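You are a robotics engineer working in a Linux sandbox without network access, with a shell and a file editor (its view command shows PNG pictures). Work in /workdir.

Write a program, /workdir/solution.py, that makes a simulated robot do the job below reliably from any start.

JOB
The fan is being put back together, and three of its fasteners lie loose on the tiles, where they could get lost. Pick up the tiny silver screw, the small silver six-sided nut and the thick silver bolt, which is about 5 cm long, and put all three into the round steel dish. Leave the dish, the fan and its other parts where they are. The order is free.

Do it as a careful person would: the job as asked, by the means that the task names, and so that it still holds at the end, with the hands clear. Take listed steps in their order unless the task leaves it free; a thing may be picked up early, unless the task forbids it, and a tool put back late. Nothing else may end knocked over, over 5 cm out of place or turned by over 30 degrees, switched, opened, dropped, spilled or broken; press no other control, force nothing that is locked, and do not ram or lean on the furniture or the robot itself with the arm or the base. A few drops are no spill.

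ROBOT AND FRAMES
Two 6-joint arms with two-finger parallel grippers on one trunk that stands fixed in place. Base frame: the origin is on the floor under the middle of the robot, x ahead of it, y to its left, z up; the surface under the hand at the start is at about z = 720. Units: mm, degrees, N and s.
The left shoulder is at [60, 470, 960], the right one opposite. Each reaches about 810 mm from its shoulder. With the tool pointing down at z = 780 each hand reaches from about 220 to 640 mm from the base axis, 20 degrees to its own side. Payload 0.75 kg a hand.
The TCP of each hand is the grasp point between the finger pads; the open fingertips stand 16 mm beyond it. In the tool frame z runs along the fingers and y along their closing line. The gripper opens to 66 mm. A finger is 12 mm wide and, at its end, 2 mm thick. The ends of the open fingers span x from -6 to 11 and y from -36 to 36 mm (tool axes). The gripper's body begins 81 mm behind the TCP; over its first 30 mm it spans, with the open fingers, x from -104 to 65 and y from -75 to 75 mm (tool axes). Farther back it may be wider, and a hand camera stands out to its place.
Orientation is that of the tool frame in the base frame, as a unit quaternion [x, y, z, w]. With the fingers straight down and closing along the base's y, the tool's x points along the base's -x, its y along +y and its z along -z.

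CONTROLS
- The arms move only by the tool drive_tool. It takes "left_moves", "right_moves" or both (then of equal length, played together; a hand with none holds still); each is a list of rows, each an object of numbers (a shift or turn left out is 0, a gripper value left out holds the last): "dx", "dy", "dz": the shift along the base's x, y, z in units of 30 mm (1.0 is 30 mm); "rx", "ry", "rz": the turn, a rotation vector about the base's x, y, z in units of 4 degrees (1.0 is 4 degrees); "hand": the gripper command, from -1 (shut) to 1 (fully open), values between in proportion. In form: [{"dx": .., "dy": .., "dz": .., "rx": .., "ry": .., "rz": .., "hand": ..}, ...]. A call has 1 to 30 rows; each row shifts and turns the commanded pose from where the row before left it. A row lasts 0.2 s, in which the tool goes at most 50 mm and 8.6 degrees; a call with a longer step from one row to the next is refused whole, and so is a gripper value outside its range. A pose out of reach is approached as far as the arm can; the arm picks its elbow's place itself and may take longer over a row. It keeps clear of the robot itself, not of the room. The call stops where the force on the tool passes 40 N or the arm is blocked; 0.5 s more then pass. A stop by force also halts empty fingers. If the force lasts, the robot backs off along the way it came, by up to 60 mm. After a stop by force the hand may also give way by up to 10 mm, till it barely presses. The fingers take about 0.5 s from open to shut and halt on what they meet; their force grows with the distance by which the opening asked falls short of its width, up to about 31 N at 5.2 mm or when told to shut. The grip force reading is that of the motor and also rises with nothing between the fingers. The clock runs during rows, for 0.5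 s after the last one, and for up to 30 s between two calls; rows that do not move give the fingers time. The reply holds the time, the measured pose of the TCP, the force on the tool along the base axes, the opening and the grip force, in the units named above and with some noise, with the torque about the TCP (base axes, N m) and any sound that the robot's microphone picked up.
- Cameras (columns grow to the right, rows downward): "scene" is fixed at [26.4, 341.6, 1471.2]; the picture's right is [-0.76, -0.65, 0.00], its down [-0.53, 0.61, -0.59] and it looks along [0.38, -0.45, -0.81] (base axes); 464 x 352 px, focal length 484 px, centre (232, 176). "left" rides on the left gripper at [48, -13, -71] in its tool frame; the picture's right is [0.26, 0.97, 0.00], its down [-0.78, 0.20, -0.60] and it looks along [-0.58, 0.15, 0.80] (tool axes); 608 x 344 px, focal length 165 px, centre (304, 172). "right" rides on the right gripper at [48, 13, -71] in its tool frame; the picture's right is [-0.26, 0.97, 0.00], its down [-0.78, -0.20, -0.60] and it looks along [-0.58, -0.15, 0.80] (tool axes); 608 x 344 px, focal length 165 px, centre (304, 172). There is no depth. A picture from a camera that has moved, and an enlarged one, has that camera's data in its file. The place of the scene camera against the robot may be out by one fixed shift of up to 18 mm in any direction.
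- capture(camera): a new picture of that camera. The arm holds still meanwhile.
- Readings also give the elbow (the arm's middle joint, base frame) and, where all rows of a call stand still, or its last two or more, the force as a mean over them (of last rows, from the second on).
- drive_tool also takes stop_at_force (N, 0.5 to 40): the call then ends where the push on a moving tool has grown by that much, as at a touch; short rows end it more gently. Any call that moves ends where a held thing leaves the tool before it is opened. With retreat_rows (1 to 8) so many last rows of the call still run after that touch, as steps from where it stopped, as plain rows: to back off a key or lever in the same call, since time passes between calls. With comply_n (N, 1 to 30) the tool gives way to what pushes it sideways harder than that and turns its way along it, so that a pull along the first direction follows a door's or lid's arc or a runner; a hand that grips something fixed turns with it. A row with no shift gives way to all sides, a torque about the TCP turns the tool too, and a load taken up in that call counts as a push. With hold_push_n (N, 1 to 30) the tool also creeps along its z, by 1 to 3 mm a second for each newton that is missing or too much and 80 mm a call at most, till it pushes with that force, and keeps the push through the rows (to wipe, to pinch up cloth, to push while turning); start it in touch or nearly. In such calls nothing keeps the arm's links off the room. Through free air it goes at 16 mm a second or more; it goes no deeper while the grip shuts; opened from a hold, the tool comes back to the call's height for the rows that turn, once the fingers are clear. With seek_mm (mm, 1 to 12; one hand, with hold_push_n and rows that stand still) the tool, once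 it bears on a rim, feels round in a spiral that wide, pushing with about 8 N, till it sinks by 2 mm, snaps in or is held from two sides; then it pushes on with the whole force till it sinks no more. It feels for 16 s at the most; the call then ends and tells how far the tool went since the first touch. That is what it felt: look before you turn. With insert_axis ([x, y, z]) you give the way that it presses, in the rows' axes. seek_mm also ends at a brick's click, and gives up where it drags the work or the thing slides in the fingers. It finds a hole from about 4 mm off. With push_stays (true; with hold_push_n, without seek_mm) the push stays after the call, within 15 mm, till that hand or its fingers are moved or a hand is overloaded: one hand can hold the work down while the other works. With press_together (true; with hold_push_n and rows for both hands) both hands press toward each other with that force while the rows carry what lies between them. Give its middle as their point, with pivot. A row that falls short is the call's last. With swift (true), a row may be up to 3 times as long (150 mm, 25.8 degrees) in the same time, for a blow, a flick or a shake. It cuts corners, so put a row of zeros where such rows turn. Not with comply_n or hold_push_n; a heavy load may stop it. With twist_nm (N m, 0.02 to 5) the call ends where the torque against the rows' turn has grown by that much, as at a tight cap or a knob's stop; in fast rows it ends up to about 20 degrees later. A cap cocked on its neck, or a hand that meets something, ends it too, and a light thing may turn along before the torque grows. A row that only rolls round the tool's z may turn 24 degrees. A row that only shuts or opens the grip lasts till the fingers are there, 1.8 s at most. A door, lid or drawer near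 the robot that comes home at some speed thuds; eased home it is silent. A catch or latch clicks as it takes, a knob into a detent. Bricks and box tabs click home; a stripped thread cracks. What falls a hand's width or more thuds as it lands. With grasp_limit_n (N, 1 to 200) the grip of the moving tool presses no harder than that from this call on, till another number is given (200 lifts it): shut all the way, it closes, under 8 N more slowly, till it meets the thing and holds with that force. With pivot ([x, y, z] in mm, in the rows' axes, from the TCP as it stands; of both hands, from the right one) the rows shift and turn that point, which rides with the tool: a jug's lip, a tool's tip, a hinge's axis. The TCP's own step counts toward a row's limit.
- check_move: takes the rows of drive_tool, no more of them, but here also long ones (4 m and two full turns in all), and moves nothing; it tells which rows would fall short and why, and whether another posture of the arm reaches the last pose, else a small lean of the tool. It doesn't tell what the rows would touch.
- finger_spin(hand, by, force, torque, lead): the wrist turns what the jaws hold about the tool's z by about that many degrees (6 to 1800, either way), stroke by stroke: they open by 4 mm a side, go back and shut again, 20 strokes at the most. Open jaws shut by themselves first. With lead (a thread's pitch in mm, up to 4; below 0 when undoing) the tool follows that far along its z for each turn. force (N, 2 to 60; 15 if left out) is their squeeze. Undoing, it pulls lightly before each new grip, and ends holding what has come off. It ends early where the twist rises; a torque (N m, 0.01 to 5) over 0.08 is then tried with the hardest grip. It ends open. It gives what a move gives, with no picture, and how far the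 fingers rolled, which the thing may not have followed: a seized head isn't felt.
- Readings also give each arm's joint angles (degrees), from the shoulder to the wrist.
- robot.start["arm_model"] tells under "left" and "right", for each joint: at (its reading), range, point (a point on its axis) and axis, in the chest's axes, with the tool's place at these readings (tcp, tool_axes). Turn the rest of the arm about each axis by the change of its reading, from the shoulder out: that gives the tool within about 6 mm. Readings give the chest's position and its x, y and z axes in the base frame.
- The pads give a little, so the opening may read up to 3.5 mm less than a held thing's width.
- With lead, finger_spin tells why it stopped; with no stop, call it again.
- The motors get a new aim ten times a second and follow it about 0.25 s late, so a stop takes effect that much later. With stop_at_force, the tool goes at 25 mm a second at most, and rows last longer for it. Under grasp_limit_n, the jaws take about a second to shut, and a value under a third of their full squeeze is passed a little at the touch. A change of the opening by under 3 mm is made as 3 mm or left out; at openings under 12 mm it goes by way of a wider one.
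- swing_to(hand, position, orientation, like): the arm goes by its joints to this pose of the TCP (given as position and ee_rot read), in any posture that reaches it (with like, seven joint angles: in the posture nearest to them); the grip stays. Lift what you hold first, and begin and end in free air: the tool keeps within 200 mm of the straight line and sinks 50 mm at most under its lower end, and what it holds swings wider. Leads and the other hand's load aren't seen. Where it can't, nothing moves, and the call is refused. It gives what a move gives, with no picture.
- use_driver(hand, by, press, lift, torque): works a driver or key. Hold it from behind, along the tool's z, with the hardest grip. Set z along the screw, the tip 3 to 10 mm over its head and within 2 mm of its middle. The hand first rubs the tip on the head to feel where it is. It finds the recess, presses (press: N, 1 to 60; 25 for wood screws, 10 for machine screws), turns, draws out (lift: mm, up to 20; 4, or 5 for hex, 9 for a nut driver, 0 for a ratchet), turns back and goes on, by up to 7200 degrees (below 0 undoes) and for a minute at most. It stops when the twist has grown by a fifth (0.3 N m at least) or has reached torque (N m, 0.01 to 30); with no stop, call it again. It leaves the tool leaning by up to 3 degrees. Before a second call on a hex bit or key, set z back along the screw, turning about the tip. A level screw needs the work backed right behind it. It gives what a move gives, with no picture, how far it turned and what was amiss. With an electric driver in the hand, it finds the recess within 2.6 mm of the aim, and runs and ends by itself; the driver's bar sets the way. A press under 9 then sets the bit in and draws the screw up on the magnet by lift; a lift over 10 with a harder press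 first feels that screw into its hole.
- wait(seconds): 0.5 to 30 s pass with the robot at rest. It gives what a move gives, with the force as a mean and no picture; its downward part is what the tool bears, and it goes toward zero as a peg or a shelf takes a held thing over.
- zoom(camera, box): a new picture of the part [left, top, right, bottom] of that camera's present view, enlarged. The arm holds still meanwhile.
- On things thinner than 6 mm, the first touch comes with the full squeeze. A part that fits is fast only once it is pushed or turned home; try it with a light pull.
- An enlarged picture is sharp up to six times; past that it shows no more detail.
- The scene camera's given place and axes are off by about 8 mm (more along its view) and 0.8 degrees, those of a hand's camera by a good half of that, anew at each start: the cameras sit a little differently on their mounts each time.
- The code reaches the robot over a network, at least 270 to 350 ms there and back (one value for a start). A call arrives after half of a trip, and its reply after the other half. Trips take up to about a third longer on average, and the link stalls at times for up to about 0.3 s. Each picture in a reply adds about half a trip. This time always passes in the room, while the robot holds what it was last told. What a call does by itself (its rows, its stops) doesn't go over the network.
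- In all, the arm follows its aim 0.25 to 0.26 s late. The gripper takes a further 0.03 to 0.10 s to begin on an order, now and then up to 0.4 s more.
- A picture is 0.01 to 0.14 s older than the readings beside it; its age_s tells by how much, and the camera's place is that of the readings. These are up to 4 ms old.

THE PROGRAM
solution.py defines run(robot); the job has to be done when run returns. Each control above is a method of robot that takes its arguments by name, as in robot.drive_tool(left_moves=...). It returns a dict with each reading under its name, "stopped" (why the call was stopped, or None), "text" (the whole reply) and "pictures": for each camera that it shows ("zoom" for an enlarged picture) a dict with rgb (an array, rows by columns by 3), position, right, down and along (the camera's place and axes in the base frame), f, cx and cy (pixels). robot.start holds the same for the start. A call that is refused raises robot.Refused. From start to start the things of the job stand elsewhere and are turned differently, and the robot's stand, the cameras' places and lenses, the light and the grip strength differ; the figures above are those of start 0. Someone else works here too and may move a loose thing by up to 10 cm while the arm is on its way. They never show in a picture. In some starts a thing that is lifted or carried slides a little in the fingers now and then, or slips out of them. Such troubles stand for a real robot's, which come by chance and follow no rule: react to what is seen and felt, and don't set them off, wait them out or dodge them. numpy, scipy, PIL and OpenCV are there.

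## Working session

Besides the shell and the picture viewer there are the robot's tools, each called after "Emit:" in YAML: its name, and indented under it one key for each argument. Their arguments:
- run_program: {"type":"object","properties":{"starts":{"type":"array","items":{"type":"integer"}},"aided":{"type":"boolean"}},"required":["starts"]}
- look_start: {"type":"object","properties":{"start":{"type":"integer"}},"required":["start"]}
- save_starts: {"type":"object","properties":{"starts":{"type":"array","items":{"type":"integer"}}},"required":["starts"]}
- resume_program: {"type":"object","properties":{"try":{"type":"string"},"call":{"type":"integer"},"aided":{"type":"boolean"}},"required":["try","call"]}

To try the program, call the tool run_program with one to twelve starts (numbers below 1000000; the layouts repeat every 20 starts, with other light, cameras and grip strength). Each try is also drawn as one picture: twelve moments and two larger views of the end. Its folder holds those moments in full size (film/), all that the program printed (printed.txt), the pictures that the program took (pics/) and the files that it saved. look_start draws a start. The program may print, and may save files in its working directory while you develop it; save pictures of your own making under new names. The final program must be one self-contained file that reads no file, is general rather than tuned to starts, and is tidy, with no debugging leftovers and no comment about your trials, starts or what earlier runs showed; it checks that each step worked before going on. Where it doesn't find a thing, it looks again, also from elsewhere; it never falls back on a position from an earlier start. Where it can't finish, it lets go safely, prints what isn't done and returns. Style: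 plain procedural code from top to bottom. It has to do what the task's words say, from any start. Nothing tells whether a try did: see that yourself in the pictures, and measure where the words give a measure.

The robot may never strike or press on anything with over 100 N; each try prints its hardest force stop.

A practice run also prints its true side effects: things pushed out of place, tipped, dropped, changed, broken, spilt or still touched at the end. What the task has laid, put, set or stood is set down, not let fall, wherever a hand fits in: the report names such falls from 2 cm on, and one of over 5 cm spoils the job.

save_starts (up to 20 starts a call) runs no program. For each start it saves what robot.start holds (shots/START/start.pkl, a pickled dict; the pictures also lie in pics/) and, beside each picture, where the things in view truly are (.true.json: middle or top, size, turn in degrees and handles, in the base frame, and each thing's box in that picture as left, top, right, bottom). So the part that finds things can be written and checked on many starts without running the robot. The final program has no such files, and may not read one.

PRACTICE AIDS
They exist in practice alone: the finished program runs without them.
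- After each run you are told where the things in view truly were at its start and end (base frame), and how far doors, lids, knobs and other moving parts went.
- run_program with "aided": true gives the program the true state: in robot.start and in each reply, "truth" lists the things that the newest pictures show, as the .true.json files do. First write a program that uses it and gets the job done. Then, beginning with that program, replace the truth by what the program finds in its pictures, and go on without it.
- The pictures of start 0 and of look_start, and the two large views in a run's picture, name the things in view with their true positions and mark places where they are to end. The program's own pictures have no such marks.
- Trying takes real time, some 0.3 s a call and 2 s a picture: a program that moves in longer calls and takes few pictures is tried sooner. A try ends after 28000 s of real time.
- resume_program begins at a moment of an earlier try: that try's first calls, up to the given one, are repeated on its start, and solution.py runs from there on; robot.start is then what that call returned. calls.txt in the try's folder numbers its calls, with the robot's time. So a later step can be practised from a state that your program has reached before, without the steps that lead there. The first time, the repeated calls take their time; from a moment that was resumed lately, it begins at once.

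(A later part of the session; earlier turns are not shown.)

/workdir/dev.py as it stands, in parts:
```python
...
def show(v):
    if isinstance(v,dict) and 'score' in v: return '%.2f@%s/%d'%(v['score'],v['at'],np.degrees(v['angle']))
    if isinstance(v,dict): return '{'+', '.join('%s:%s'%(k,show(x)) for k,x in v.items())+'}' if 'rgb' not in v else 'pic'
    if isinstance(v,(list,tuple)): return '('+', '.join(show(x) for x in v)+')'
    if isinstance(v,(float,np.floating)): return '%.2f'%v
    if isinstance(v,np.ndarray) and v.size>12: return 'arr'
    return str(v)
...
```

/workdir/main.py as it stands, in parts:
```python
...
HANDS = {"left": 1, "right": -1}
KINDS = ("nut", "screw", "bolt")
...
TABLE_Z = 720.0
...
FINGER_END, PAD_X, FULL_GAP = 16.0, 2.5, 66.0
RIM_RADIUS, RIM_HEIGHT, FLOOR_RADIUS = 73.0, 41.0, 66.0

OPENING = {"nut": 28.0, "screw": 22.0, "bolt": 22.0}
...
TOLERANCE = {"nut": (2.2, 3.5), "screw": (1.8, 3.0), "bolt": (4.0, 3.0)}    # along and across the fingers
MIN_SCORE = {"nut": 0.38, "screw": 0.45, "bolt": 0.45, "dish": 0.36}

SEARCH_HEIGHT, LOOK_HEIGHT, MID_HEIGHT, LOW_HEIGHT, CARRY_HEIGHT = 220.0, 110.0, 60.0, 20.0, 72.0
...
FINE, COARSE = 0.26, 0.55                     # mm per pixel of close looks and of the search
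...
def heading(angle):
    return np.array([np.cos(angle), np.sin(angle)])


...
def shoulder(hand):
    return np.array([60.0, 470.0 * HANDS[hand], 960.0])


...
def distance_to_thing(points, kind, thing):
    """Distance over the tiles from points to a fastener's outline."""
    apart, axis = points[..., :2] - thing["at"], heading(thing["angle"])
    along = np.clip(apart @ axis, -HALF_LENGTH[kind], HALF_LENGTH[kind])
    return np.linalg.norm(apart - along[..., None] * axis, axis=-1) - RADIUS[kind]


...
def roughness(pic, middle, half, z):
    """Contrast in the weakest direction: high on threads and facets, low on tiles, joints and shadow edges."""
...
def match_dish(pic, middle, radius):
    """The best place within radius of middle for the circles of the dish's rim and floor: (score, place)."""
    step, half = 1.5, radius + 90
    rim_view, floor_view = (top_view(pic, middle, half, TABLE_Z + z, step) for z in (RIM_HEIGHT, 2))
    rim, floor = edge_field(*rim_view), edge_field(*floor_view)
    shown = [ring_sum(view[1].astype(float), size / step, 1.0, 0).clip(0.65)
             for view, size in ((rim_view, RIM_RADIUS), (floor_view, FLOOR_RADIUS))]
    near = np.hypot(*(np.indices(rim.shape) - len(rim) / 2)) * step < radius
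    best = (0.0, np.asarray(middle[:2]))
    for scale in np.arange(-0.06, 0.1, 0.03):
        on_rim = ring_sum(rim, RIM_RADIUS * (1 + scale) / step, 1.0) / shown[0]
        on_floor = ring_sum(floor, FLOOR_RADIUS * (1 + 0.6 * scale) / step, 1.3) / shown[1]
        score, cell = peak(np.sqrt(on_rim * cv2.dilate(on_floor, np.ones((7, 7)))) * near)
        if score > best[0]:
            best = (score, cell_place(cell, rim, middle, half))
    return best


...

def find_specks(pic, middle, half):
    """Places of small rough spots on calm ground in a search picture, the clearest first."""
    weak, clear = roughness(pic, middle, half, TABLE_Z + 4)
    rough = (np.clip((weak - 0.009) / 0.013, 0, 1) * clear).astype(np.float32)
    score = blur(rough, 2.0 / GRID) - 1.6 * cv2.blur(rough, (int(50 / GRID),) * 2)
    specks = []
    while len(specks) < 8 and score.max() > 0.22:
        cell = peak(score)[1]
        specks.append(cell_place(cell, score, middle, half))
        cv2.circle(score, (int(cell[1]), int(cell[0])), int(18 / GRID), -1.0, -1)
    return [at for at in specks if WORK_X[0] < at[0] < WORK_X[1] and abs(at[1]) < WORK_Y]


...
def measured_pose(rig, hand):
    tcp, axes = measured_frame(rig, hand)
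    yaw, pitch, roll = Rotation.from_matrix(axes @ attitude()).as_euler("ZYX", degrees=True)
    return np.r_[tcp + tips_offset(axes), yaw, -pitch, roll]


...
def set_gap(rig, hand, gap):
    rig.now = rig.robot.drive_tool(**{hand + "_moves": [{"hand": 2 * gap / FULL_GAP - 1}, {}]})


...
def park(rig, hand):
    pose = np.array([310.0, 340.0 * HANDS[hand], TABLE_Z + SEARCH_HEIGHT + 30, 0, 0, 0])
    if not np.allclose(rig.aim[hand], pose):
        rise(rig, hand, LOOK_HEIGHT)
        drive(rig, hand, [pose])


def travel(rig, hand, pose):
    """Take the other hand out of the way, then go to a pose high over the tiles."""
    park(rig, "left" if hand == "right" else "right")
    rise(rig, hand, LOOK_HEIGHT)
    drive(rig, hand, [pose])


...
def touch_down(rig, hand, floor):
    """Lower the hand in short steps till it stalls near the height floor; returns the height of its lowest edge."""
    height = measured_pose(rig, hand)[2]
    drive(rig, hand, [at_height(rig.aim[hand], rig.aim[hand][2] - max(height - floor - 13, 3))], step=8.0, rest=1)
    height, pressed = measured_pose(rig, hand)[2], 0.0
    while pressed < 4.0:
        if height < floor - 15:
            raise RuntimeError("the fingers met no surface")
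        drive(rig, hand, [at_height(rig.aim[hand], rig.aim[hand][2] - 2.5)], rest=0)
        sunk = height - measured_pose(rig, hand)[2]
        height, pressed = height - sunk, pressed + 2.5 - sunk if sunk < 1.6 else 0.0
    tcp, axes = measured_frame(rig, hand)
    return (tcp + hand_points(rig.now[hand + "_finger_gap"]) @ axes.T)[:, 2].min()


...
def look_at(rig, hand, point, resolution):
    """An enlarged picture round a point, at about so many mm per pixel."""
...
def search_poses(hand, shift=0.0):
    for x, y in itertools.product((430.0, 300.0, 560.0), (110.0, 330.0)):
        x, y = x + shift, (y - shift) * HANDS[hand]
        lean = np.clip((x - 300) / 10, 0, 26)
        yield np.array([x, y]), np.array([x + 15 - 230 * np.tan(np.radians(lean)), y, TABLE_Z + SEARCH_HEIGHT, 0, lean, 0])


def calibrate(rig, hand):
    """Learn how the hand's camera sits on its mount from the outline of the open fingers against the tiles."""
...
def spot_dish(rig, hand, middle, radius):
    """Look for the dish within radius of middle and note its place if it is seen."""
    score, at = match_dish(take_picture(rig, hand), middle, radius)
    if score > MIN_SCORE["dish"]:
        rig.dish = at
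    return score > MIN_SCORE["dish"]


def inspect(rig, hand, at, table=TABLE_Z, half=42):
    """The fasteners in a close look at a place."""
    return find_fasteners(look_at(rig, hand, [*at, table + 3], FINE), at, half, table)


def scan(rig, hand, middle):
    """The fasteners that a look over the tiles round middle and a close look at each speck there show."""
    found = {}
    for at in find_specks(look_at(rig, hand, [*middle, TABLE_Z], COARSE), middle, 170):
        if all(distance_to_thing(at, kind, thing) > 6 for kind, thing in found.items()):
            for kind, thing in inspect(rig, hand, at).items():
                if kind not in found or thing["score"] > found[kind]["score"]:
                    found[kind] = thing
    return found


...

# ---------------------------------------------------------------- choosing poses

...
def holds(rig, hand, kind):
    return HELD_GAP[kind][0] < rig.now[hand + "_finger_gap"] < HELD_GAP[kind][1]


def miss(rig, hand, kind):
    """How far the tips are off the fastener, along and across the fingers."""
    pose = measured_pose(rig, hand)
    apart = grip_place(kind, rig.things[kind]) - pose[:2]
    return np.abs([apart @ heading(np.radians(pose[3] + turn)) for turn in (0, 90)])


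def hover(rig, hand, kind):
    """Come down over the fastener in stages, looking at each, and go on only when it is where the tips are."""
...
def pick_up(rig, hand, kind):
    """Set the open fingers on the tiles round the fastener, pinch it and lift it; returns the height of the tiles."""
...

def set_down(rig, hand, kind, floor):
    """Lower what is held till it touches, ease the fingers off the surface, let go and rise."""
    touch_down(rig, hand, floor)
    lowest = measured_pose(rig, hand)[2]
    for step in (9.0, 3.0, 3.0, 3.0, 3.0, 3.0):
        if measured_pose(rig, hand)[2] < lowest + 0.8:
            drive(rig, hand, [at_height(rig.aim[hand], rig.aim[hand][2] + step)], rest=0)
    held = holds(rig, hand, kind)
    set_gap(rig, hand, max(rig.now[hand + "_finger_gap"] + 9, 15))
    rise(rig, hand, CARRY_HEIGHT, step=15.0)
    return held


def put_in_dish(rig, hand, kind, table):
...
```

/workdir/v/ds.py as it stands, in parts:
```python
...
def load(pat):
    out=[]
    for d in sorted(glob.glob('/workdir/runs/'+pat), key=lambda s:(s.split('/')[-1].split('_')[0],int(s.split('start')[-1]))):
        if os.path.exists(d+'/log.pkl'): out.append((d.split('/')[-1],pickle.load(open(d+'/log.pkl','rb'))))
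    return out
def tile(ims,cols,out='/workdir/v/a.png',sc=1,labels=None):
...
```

```bash
cd /workdir && cat runs/007_start0/trace.txt | cut -c1-190
```

```text
  0   0.0 truth {dish:[381.  12. 741.], nut:[376. 225. 723.], bolt:[ 413. -150.  725.]}
  0   0.0 > calibrate (left)
  1   1.1   set_gap (left, 66.00) -> None gap 66.0 
  2   1.1   fit_mount (pic) -> ([ 1.8 -0.2 -5.8], 0.80)  
  2   1.1 > calibrate (right)
  3   3.6   set_gap (right, 66.00) -> None gap 66.0 
  4   3.6   fit_mount (pic) -> ([  4.   -7.8 -10. ], 0.76)  
  4   3.6 > search ((nut, screw, bolt), [400.   0.])
  6   9.5   travel (left, [391.9 110.  940.    0.   13.    0. ]) -> None  
  7  10.8   set_gap (left, 66.00) -> None gap 66.0 
  8  10.8   match_dish (pic, [430. 110.], 200) -> (0.79, [382.   26.1])  
  8  10.8   > scan (left, [430. 110.])
  9  10.8     find_specks (pic, [430. 110.], 170) -> ([372.2 237.8], [446.8 174.8], [475.2  24.2], [388.8  96.8], [451.2 -44.8], [462.8 -30.8], [423.2  92.2], [448.8  76.2])  
 10  10.8     find_fasteners (pic, [372.2 237.8], 42, 720.00) -> {nut:0.61@[370.8 237. ]/14}  
 11  10.8     find_fasteners (pic, [446.8 174.8], 42, 720.00) -> {screw:0.91@[450.  174.5]/174}  
 12  10.8     find_fasteners (pic, [475.2  24.2], 42, 720.00) -> {}  
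 13  10.8     find_fasteners (pic, [388.8  96.8], 42, 720.00) -> {}  
 14  10.8     find_fasteners (pic, [451.2 -44.8], 42, 720.00) -> {}  
 15  10.8     find_fasteners (pic, [462.8 -30.8], 42, 720.00) -> {}  
 16  10.8     find_fasteners (pic, [423.2  92.2], 42, 720.00) -> {}  
 17  10.8     find_fasteners (pic, [448.8  76.2], 42, 720.00) -> {}  
 17  10.8   scan  -> {nut:0.61@[370.8 237. ]/14, screw:0.91@[450.  174.5]/174}  [5.6s]
 19  27.2   travel (right, [ 391.9 -110.   940.     0.    13.     0. ]) -> None  
 20  28.5   set_gap (right, 66.00) -> None gap 66.0 
 20  28.5   > scan (right, [ 430. -110.])
 21  28.5     find_specks (pic, [ 430. -110.], 170) -> ([ 435.2 -146.2], [ 394.2 -147.2], [447.2  40.2], [477.8  24.8], [429.8 -29.2], [551.8 -72.8], [393.2 -53.8], [ 417.2 -148.8])  
 22  28.5     find_fasteners (pic, [ 435.2 -146.2], 42, 720.00) -> {bolt:0.49@[ 419.5 -146. ]/164, screw:0.55@[ 393.5 -147.5]/129}  
 23  28.5     find_fasteners (pic, [447.2  40.2], 42, 720.00) -> {}  
 24  28.5     find_fasteners (pic, [477.8  24.8], 42, 720.00) -> {screw:0.50@[479.   29.5]/75}  
 25  28.5     find_fasteners (pic, [429.8 -29.2], 42, 720.00) -> {screw:0.59@[460. -20.]/234}  
 26  28.5     find_fasteners (pic, [551.8 -72.8], 42, 720.00) -> {}  
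 27  28.5     find_fasteners (pic, [393.2 -53.8], 42, 720.00) -> {screw:0.49@[397. -54.]/198}  
 27  28.5   scan  -> {bolt:0.49@[ 419.5 -146. ]/164, screw:0.59@[460. -20.]/234}  [4.1s]
 27  28.5 > search ((nut), [400.   0.])
 27  28.5 > hover (left, nut)
 27  28.5   plan_grasp (left, nut) -> [-15.1   0.    0. ]  
 29  41.2   travel (left, [370.8 237.  855.  -15.1   0.    0. ]) -> None  
 30  42.6   set_gap (left, 28.00) -> None gap 27.9 
 30  42.6   plan_grasp (left, nut) -> [-15.1   0.    0. ]  
 31  45.4   approach (left, [370.8 237.  830.  -15.1   0.    0. ]) -> None err [-2.4  0.2  0.   0.3  0.5 -0.6] 
 32  45.4   match_dish (pic, [382.   26.1], 50) -> (0.36, [373.1  36.6])  
 33  45.4   find_fasteners (pic, [370.8 237. ], 42, 720.00) -> {nut:0.90@[375.5 233.4]/11}  
 33  45.4   miss (left, nut) -> [7.9 1.8]  
 33  45.4   plan_grasp (left, nut) -> [-18.4   0.    0. ]  
 34  50.3   approach (left, [375.5 233.4 780.  -18.4   0.    0. ]) -> None err [-2.9  2.3 -1.4 -0.1 -0.1 -0.4] 
 35  50.3   find_fasteners (pic, [375.5 233.4], 42, 720.00) -> {nut:0.91@[377.  231.7]/10}  
 35  50.3   miss (left, nut) -> [5.3 2.4]  
 36  54.3   approach (left, [377.  231.7 740.  -18.4   0.    0. ]) -> None err [ 0.8  1.8 -1.9 -0.1 -0.3 -0.3] 
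 37  54.3   find_fasteners (pic, [377.  231.7], 42, 720.00) -> {nut:0.57@[377.7 230.5]/11}  
 37  54.3   miss (left, nut) -> [1.  2.9]  
 37  54.3 > pick_up (left, nut)
 37  54.3   > touch_down (left, 720.00)
 38  57.0     z aim 730.3 [380.9 232.  750.3] F [-8.   5.3  5.3] gap 27.9
 39  58.0     z aim 727.8 [381.4 231.6 748.2] F [-5.1  4.4  5.4] gap 27.9
 40  59.1     z aim 725.3 [380.9 231.8 746. ] F [-7.7  5.7  6. ] gap 27.9
 41  60.2     z aim 722.8 [381.  231.7 743.2] F [-6.3  5.1  6.1] gap 27.9
 42  61.3     z aim 720.3 [381.1 231.6 741.2] F [-7.   4.7  6.2] gap 27.9
 43  62.3     z aim 717.8 [381.2 231.7 739.2] F [-6.3  4.7  5.9] gap 27.9
 44  63.4     z aim 715.3 [381.6 231.  737.8] F [-3.2  2.5  6. ] gap 27.9
 45  64.5     z aim 712.8 [382.1 230.8 736.4] F [-3.2  2.   6.2] gap 27.9
 46  65.5     z aim 710.3 [382.1 230.8 736.4] F [-3.7  4.4 12.8] gap 28.2
 46  65.5   touch_down  -> 720.21  
 47  65.5   find_fasteners (pic, [377.7 230.5], 32, 720.21) -> {nut:0.58@[378.6 230.1]/9}  
 47  65.5   miss (left, nut) -> [0.6 1.7]  
 48  68.1   set_gap (left, 0.00) -> None gap 12.1 
 49  70.5 pick_up  -> 720.21  
 49  70.5 > put_in_dish (left, nut, 720.21)
 49  70.5   plan_release (left, nut) -> [404.6  39.1 720.    0.    0.    0. ]  
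 51  73.5   match_dish (pic, [382.   26.1], 120) -> (0.52, [384.3  20.8])  
 51  73.5   plan_release (left, nut) -> [406.8  33.8 720.    0.    0.    0. ]  
 53  75.7   match_dish (pic, [384.3  20.8], 40) -> (0.48, [381.3  20.8])  
 53  75.7   > set_down (left, nut, 720.21)
 53  75.7     > touch_down (left, 720.21)
 54  79.2       z aim 731.6 [408.2  36.2 751.8] F [ 5.8 -4.9  5.2] gap 12.1
 55  80.3       z aim 729.1 [407.4  37.1 749.1] F [-1.7  0.6  6.9] gap 12.1
 56  81.3       z aim 726.6 [407.5  37.  749.1] F [-5.6  5.6  9.4] gap 12.1
 57  82.4       z aim 724.1 [408.2  36.1 749. ] F [ 2.3 -1.9 10.6] gap 12.1
 57  82.4     touch_down  -> 732.85  
 58  83.5     z aim 733.1 [407.6  36.7 749.1] F [-5.3  5.6  2.3] gap 12.1
 59  84.6     z aim 736.1 [407.1  37.5 748.9] F [-0.3 -0.6  0.6] gap 12.1
 60  85.7     z aim 739.1 [406.2  38.9 749.1] F [-2.3  5.8  1. ] gap 12.1
 61  86.7     z aim 742.1 [405.4  39.6 748.9] F [-1.8  2.8 -1.2] gap 12.1
 62  87.8     z aim 745.1 [404.8  40.4 749.4] F [ 1.8 -2.8 -3. ] gap 12.1
 63  88.8     z aim 748.1 [404.   41.  749.3] F [ 6.8 -7.6 -4.9] gap 12.1
 64  90.8     z aim 748.1 [404.1  40.9 749.7] F [-7.   9.3  1.2] gap 21.1
 64  90.8     set_gap (left, 21.10) -> None gap 21.1 
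 65  92.2     z aim 792.0 [401.3  43.9 782.5] F [-3.9  3.6 -9. ] gap 21.1
 65  92.2   set_down  -> True  
 66  92.2   find_fasteners (pic, [405.7  38.4], 42, 720.00) -> {nut:0.50@[405.2  44. ]/29}  
 66  92.2 > search ((screw), [370.8 237. ])
 66  92.2 > hover (left, screw)
 66  92.2   plan_grasp (left, screw) -> [-6.  0.  0.]  
 68  97.0   travel (left, [450.  174.5 855.   -6.    0.    0. ]) -> None  
 69  98.2   set_gap (left, 22.00) -> None gap 21.1 
 69  98.2   plan_grasp (left, screw) -> [-6.  0.  0.]  
 70 100.9   approach (left, [447.  174.8 830.   -6.    0.    0. ]) -> None err [ 2.6 -3.8  4.6  0.2  0.4 -0.4] 
 71 100.9   match_dish (pic, [381.3  20.8], 50) -> (0.56, [390.3  17.8])  
 72 100.9   find_fasteners (pic, [450.  174.5], 42, 720.00) -> {screw:0.92@[452.8 168.8]/177}  
 72 100.9   miss (left, screw) -> [0.3 2.1]  
 72 100.9   plan_grasp (left, screw) -> [-3.  0.  0.]  
 73 105.7   approach (left, [449.8 168.9 780.   -3.    0.    0. ]) -> None err [-2.6  1.3 -2.4 -0.1  0.  -0.1] 
 74 105.7   find_fasteners (pic, [452.8 168.8], 42, 720.00) -> {screw:0.89@[454.5 167.5]/177}  
 74 105.7   miss (left, screw) -> [4.4 2.3]  
 75 109.9   approach (left, [451.5 167.7 740.   -3.    0.    0. ]) -> None err [-0.9  1.5 -2.8 -0.1 -0.3  0.2] 
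 76 109.9   find_fasteners (pic, [454.5 167.5], 42, 720.00) -> {screw:0.84@[455.2 165.8]/177}  
 76 109.9   miss (left, screw) -> [1.8 3.2]  
 76 109.9 > pick_up (left, screw)
 76 109.9   > touch_down (left, 720.00)
 77 112.4     z aim 730.9 [454.2 168.1 751.2] F [-8.1  6.4  5.5] gap 21.1
 78 113.5     z aim 728.4 [454.3 168.2 747.4] F [-7.8  7.   6.5] gap 21.1
 79 114.6     z aim 725.9 [454.3 168.3 745.5] F [-7.8  6.3  5.6] gap 21.1
 80 115.6     z aim 723.4 [454.9 167.8 743.7] F [-3.3  2.2  5.1] gap 21.1
 81 116.7     z aim 720.9 [455.2 167.6 741.5] F [-1.   0.7  3.9] gap 21.1
 82 117.8     z aim 718.4 [454.9 167.7 739.2] F [-1.8  1.3  6.3] gap 21.1
 83 118.8     z aim 715.9 [454.2 168.3 736.1] F [-6.6  4.3  7.5] gap 21.1
 84 119.9     z aim 713.4 [454.4 168.2 736.1] F [-12.    8.3  11.9] gap 21.6
 85 121.0     z aim 710.9 [454.4 168.  736. ] F [-14.9  10.1  16. ] gap 21.8
 85 121.0   touch_down  -> 719.97  
 86 121.0   find_fasteners (pic, [455.2 165.8], 32, 719.97) -> {screw:0.85@[456. 166.]/183}  
 86 121.0   miss (left, screw) -> [1.2 2.2]  
 87 123.5   set_gap (left, 0.00) -> None gap 5.5 
 88 126.0 pick_up  -> 719.97  
 88 126.0 > put_in_dish (left, screw, 719.97)
 88 126.0   plan_release (left, screw) -> [367.8   4.8 720.    0.    0.    0. ]  
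 90 129.0   match_dish (pic, [390.3  17.8], 120) -> (0.65, [385.   20.1])  
 90 129.0   plan_release (left, screw) -> [362.5   7.1 720.    0.    0.    0. ]  
 92 131.3   match_dish (pic, [385.   20.1], 40) -> (0.53, [385.   23.1])  
 92 131.3   > set_down (left, screw, 719.97)
 92 131.3     > touch_down (left, 719.97)
 93 134.4       z aim 737.3 [364.5   9.3 758.7] F [ 4.5 -6.1  4.7] gap 5.5
 94 135.4       z aim 734.8 [364.3   9.5 755.7] F [ 4.8 -5.3  5.1] gap 5.5
 95 136.5       z aim 732.3 [363.4  10.6 752.2] F [-0.6  2.5  5.1] gap 5.5
 96 137.6       z aim 729.8 [362.7  11.3 748.9] F [-6.8 10.9  6.9] gap 5.5
 97 138.6       z aim 727.3 [363.   10.9 748.9] F [-8.3 13.7  7.8] gap 5.5
 98 139.7       z aim 724.8 [363.6  10.  748.5] F [-6.5 10.1  8. ] gap 5.5
 98 139.7     touch_down  -> 732.42  
 99 140.8     z aim 733.8 [363.4  10.2 748.5] F [-0.2  1.1  2. ] gap 5.5
100 141.9     z aim 736.8 [362.7  11.4 748.7] F [-1.4  2.6 -0.8] gap 5.5
101 142.9     z aim 739.8 [362.   12.2 748.5] F [ 2.3 -4.3 -1.5] gap 5.5
102 144.0     z aim 742.8 [361.7  12.7 748.5] F [ 4.6 -7.5 -2.6] gap 5.5
103 145.0     z aim 745.8 [360.9  13.9 748.4] F [ 2.5 -2.8 -4. ] gap 5.5
104 146.1     z aim 748.8 [360.2  14.8 749. ] F [ 6.1 -7.3 -6. ] gap 5.5
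105 148.0     z aim 748.8 [359.9  14.7 749.3] F [-3.7  6.8  0.5] gap 15.4
105 148.0     set_gap (left, 15) -> None gap 15.4 
106 149.5     z aim 792.0 [358.9  17.  783. ] F [-2.   4.2 -8.6] gap 15.4
106 149.5   set_down  -> True  
107 149.5   find_fasteners (pic, [361.3  11.5], 42, 720.00) -> {screw:0.83@[367.6  18.2]/183}  
107 149.5 > search ((bolt), [450.  174.5])
107 149.5 > hover (right, bolt)
107 149.5   plan_grasp (right, bolt) -> [-16.   0.   0.]  
110 157.9   travel (right, [ 419.5 -146.   855.   -16.     0.     0. ]) -> None  
111 159.4   set_gap (right, 22.00) -> None gap 22.0 
111 159.4   plan_grasp (right, bolt) -> [-16.   0.   0.]  
112 162.1   approach (right, [ 419.5 -146.   830.   -16.     0.     0. ]) -> None err [ 0.1 -2.8 -1.9  0.2  0.5  0.6] 
113 162.1   match_dish (pic, [385.   23.1], 50) -> (0.41, [397.   -3.9])  
114 162.1   find_fasteners (pic, [ 419.5 -146. ], 42, 720.00) -> {bolt:0.88@[ 415.2 -149.2]/0}  
114 162.1   miss (right, bolt) -> [4.1 1.6]  
114 162.1   plan_grasp (right, bolt) -> [0. 0. 0.]  
115 167.1   approach (right, [ 415.2 -149.2  780.     0.     0.     0. ]) -> None err [-2.2 -0.6  1.2  0.1  0.3  0.2] 
116 167.1   find_fasteners (pic, [ 415.2 -149.2], 42, 720.00) -> {bolt:0.76@[ 415.5 -149.5]/0}  
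116 167.1   miss (right, bolt) -> [2.4 0.3]  
117 171.3   approach (right, [ 415.5 -149.5  740.     0.     0.     0. ]) -> None err [-0.8 -0.6  1.7  0.2  0.3  0.2] 
118 171.3   find_fasteners (pic, [ 415.5 -149.5], 42, 720.00) -> {bolt:0.64@[ 415.8 -149.8]/0}  
118 171.3   miss (right, bolt) -> [1.1 0.4]  
118 171.3 > pick_up (right, bolt)
118 171.3   > touch_down (right, 720.00)
119 174.1     z aim 726.1 [ 416.5 -150.5  746.9] F [-5.8 -5.1  5. ] gap 22.0
120 175.2     z aim 723.6 [ 416.2 -149.7  745.3] F [-5.4 -6.4  4.8] gap 22.0
121 176.2     z aim 721.1 [ 415.9 -149.8  742. ] F [-7.1 -6.2  6.2] gap 22.0
122 177.3     z aim 718.6 [ 415.7 -150.4  738.3] F [-9.6 -9.8  5.7] gap 22.0
123 178.4     z aim 716.1 [ 416.  -149.6  737.9] F [-6.1 -5.5  5.9] gap 22.0
124 179.5     z aim 713.6 [ 415.7 -149.8  736.3] F [-12.1 -10.3   8.5] gap 22.0
125 180.6     z aim 711.1 [ 415.8 -149.6  736.2] F [-10.5  -9.8  12.6] gap 22.4
125 180.6   touch_down  -> 720.12  
126 180.6   find_fasteners (pic, [ 415.8 -149.8], 32, 720.12) -> {bolt:0.54@[ 416. -150.]/0}  
126 180.6   miss (right, bolt) -> [2.7 0.5]  
127 183.2   set_gap (right, 0.00) -> None gap 6.4 
128 185.7 pick_up  -> 720.12  
128 185.7 > put_in_dish (right, bolt, 720.12)
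128 185.7   plan_release (right, bolt) -> [410.  -26.4 720.    0.    0.    0. ]  
130 188.1   match_dish (pic, [397.   -3.9], 120) -> (0.57, [382.7  14.9])  
130 188.1   plan_release (right, bolt) -> [395.7  -7.6 720.    0.    5.    0. ]  
132 190.4   match_dish (pic, [382.7  14.9], 40) -> (0.55, [384.3  13.4])  
132 190.4   > set_down (right, bolt, 720.12)
132 190.4     > touch_down (right, 720.12)
133 193.5       z aim 737.6 [395.3  -9.3 759.7] F [1.6 3.4 5.4] gap 6.4
134 194.5       z aim 735.1 [395.1  -9.3 757.1] F [2.2 0.9 4.9] gap 6.4
135 195.6       z aim 732.6 [394.8  -9.4 753.7] F [1.4 1.1 3.7] gap 6.4
136 196.7       z aim 730.1 [394.7 -10.  752.5] F [ -6.6 -11.6   7.8] gap 6.4
137 197.8       z aim 727.6 [395.1  -9.2 752.6] F [-4.1 -7.7  7.5] gap 6.4
138 198.9       z aim 725.1 [395.4  -9.4 751.3] F [-12.  -16.    9.9] gap 6.4
138 198.9     touch_down  -> 734.60  
139 199.9     z aim 734.1 [395.4  -9.3 751.4] F [-1.7 -1.1  2.3] gap 6.4
140 201.0     z aim 737.1 [394.7 -10.4 751.4] F [2.7 3.5 0. ] gap 6.4
141 202.1     z aim 740.1 [394.2 -11.4 751.2] F [-0.4  0.5 -1.1] gap 6.4
142 203.2     z aim 743.1 [393.8 -12.3 751.2] F [ 2.2  4.  -2.7] gap 6.4
143 204.2     z aim 746.1 [393.3 -13.  751.3] F [ 0.7  0.8 -2.4] gap 6.4
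144 205.3     z aim 749.1 [392.6 -14.  751.5] F [-2.  -2.3 -4.3] gap 6.4
145 206.8     z aim 749.1 [392.6 -14.3 753.2] F [-3.7 -5.4 -3.6] gap 15.4
145 206.8     set_gap (right, 15.40) -> None gap 15.4 
146 208.3     z aim 792.0 [390.9 -17.  785.4] F [ 0.4  2.1 -7.4] gap 15.4
146 208.3   set_down  -> True  
147 208.3   find_fasteners (pic, [392.5 -12.9], 42, 720.00) -> {bolt:0.53@[388.2 -14.2]/10, screw:0.81@[367.2   8.8]/162}  
150 217.4 travel (left, [384.3  13.4 830.  -45.   15.    0. ]) -> None  
151 219.4 set_gap (left, 66.00) -> None gap 65.6 
153 223.3 PRINT placed: ['nut', 'screw', 'bolt']
153 223.3 truth {dish:[381.  12. 741.], nut:[396.  35. 737.], bolt:[389. -16. 740.], screw:[360.   7. 737.]}
```

View /workdir/runs/007_start0/film.png

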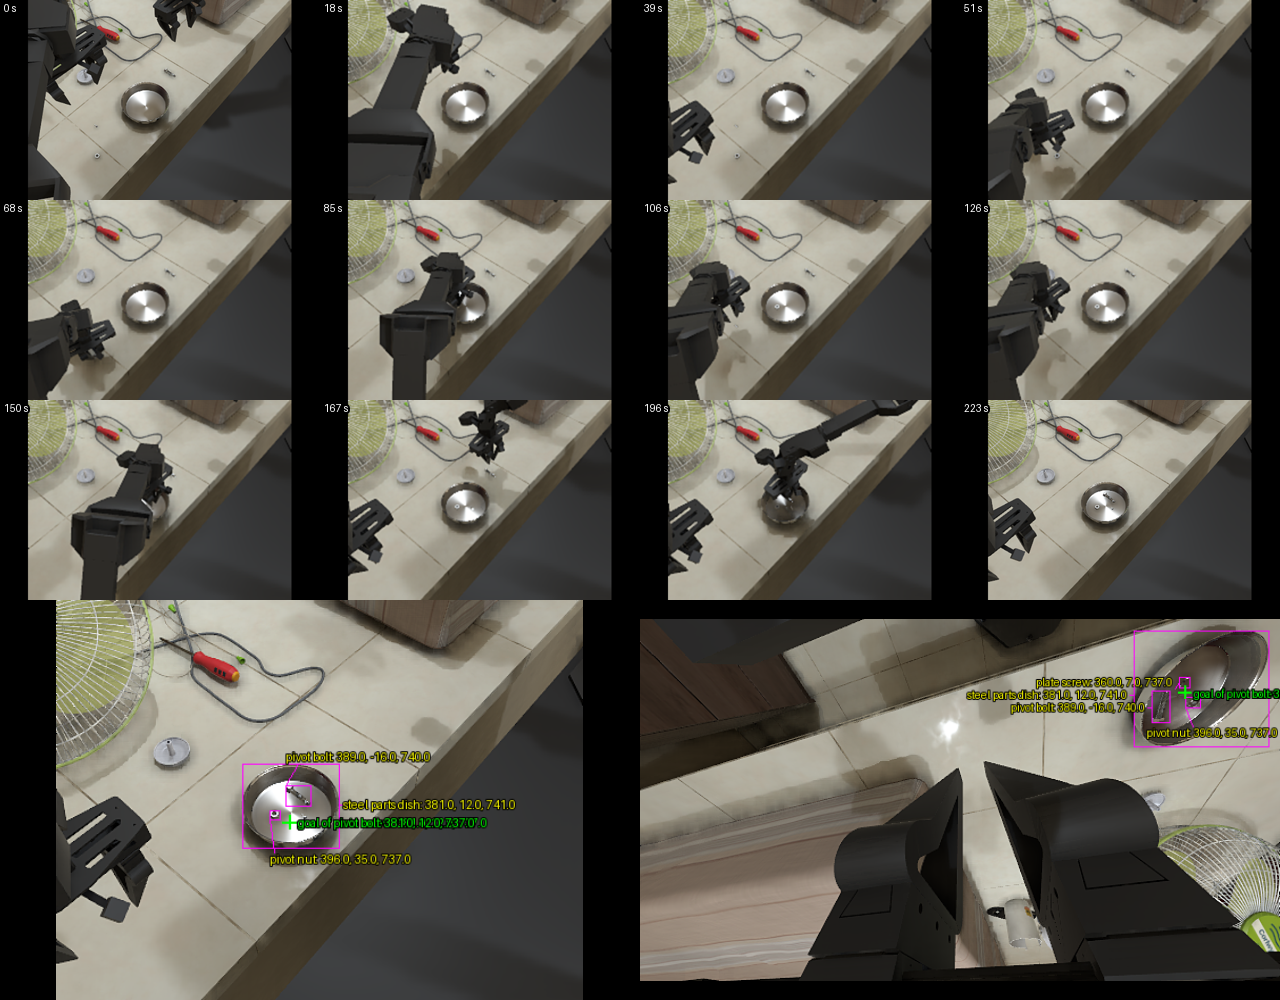

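```bash
cd /workdir/v && cat > sh.py <<'EOF'
# usage: sh.py run n1 n2 ... ; tiles logged pictures
import sys; from ds import *
run=sys.argv[1]; ns=list(map(int,sys.argv[2:]))
L=load(run)[0][1]
P={e['n']:e for e in L if e['tag']=='pic'}
tile([P[n]['pic']['rgb'] for n in ns],3 if len(ns)>4 else 2,labels=ns,sc=0.8 if len(ns)>4 else 1)
EOF
python3 sh.py 007_start0 22 25 32 47 51 66 86 107 113 126 147 152
```

```text
(no output)
```

View /workdir/v/a.png

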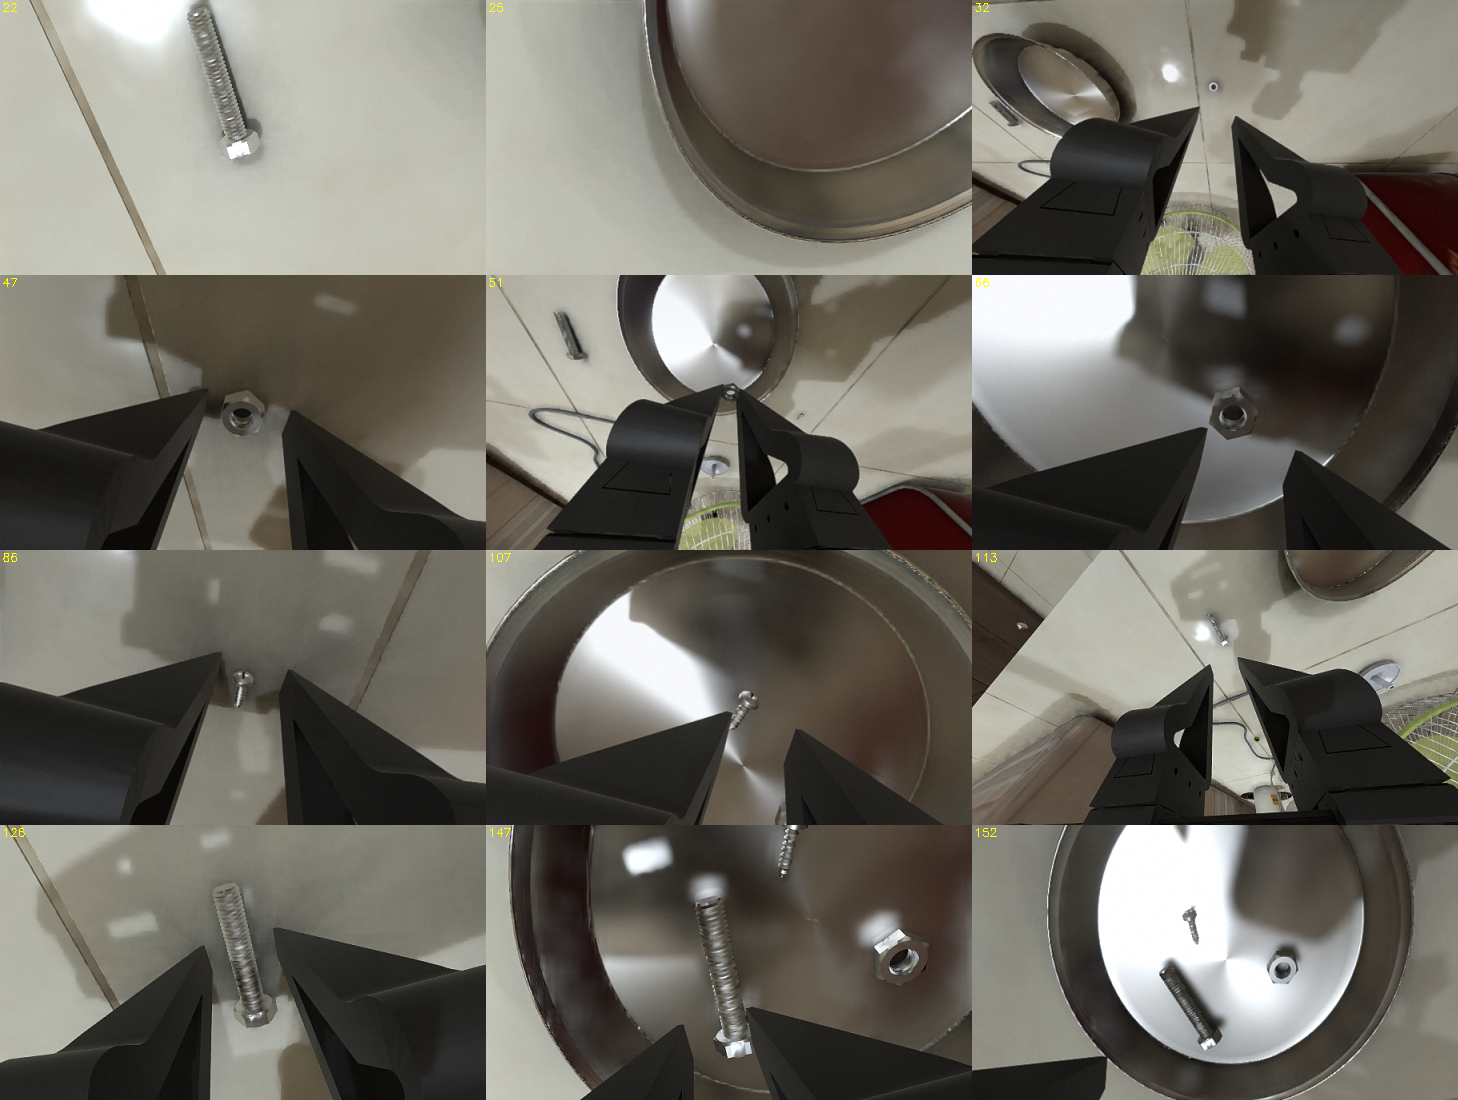

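```bash
cd /workdir && python3 - <<'EOF'
s=open('main.py').read()
def rep(a,b,n=1):
    global s
    assert a in s,a
    s=s.replace(a,b,n)
rep('RIM_RADIUS, RIM_HEIGHT, FLOOR_RADIUS = 73.0, 41.0, 66.0','RIM_RADIUS, RIM_HEIGHT, FLOOR_RADIUS, FLOOR_HEIGHT = 73.0, 41.0, 62.5, 14.0')
rep('for z in (RIM_HEIGHT, 2))','for z in (RIM_HEIGHT, FLOOR_HEIGHT))')
rep('(1 + 0.6 * scale)','(1 + 0.8 * scale)')
rep('"screw": 0.45, "bolt": 0.45','"screw": 0.62, "bolt": 0.45')
rep('''def find_specks(pic, middle, half):
    """Places of small rough spots on calm ground in a search picture, the clearest first."""
    weak, clear = roughness(pic, middle, half, TABLE_Z + 4)''','''def find_specks(pic, middle, half, table):
    """Places of small rough spots on calm ground in a search picture, the clearest first."""
    weak, clear = roughness(pic, middle, half, table + 4)''')
rep('len(specks) < 8 and','len(specks) < 24 and')
a=s.index('def scan('); b=s.index('# ---------------------------------------------------------------- choosing poses')
s=s[:a]+'''def scan(rig, hand, middle, in_dish):
    """The fasteners, on the tiles or in the dish, that a look round middle and a close look at each speck show."""
    table = TABLE_Z + (FLOOR_HEIGHT if in_dish else 0)
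    pic = look_at(rig, hand, [*middle, table], 0.42 if in_dish else COARSE)
    specks = find_specks(pic, middle, 80 if in_dish else 170, table)
    if in_dish:
        specks = [at for at in specks if np.linalg.norm(at - middle) < FLOOR_RADIUS]
    elif rig.dish is not None:
        specks = [at for at in specks if not covered_by_dish(pic, at, rig.dish)]
    found = {}
    for at in specks[:9]:
        if all(distance_to_thing(at, kind, thing) > 4 or thing["score"] < 0.6 for kind, thing in found.items()):
            keep_best(found, inspect(rig, hand, at, table))
    return found


def search(rig, kinds, near):
    """Go over the tiles, nearest to near first, till the dish and these fasteners have been seen."""
    for shift in (0.0, 45.0):
        stations = [(hand, middle, pose) for hand in HANDS for middle, pose in search_poses(hand, shift)]
        for hand, middle, pose in sorted(stations, key=lambda station: np.linalg.norm(station[1] - near)):
            if rig.dish is not None and all(kind in rig.things for kind in kinds):
                return
            travel(rig, hand, pose)
            set_gap(rig, hand, FULL_GAP)
            spot_dish(rig, hand, middle, 200)
            keep_best(rig.things, scan(rig, hand, middle, in_dish=False))


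def look_into_dish(rig, hand, expected):
    """Note which fasteners lie in the dish, looking from further sides while an expected one has not been seen."""
    rig.placed = {}
    outward = rig.dish - shoulder(hand)[:2]
    yaw = np.degrees(np.arctan2(outward[1], outward[0]))
    for turn, ahead, lean in ((0, 0, 15), (35, -35, 25), (-35, 15, 10)):
        tips = rig.dish + ahead * heading(np.radians(yaw + turn))
        travel(rig, hand, np.r_[tips, TABLE_Z + LOOK_HEIGHT, yaw + turn, lean, 0])
        set_gap(rig, hand, FULL_GAP)
        if spot_dish(rig, hand, rig.dish, 120):
            found = scan(rig, hand, rig.dish, in_dish=True)
            keep_best(rig.placed, {kind: dict(thing, at=thing["at"] - rig.dish) for kind, thing in found.items()
                                   if np.linalg.norm(thing["at"] - rig.dish) < FLOOR_RADIUS})
        if all(kind in rig.placed for kind in expected):
            return


'''+s[b:]
rep('''def find_specks(''','''def keep_best(known, found):
    for kind, thing in found.items():
        if kind not in known or thing["score"] > known[kind]["score"]:
            known[kind] = thing


def covered_by_dish(pic, at, dish):
    """Whether the camera sees the dish where it would see this place on the tiles."""
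    at_rim = at + (pic["position"][:2] - at) * RIM_HEIGHT / (pic["position"][2] - TABLE_Z)
    return min(np.linalg.norm(at - dish), np.linalg.norm(at_rim - dish)) < RIM_RADIUS + 5


def find_specks(''')
rep('''    for step in (9.0, 3.0, 3.0, 3.0, 3.0, 3.0):''','''    for step in (13.0, 4.0, 4.0, 4.0):''')
rep('''    held = holds(rig, hand, kind)
''','')
rep('''    return held
''','')
rep('def set_down(rig, hand, kind, floor)','def set_down(rig, hand, floor)')
rep('while pressed < 4.0','while pressed < 4.5')
a=s.index('    pose = measured_pose(rig, hand)\n    if set_down(')
s=s[:a]+'''    set_down(rig, hand, table + FLOOR_HEIGHT)


def run(robot):
    rig = SimpleNamespace(robot=robot, now=robot.start, dish=None, things={}, placed={},
                          mount={hand: np.zeros(3) for hand in HANDS}, lag={hand: np.r_[0, 0, 6.0, 0, 0, 0] for hand in HANDS})
    rig.aim = {hand: measured_pose(rig, hand) for hand in HANDS}
    for hand in HANDS:
        calibrate(rig, hand)
    near = np.array([400.0, 0.0])
    search(rig, KINDS, near)
    for kind in KINDS:
        for attempt in range(5):
            if kind in rig.placed:
                break
            search(rig, [kind], near)
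            if kind not in rig.things or rig.dish is None:
                break
            near = rig.things[kind]["at"]
            hand = min(HANDS, key=lambda hand: np.linalg.norm(near - shoulder(hand)[:2]))
            lifted = False
            try:
                hover(rig, hand, kind)
                table = pick_up(rig, hand, kind)
                lifted = True
                put_in_dish(rig, hand, kind, table)
            except RuntimeError as trouble:
                print(trouble)
                near = measured_pose(rig, hand)[:2]
                if holds(rig, hand, kind):
                    set_down(rig, hand, TABLE_Z)
                elif rig.now[hand + "_finger_gap"] < 18:
                    set_gap(rig, hand, OPENING[kind])
            if lifted:
                look_into_dish(rig, hand, [*rig.placed, kind])
    for hand in HANDS:
        park(rig, hand)
    print("placed:", list(rig.placed))
'''
open('main.py','w').write(s)
EOF
python3 -c "import dev"
```

```text
(no output)
```

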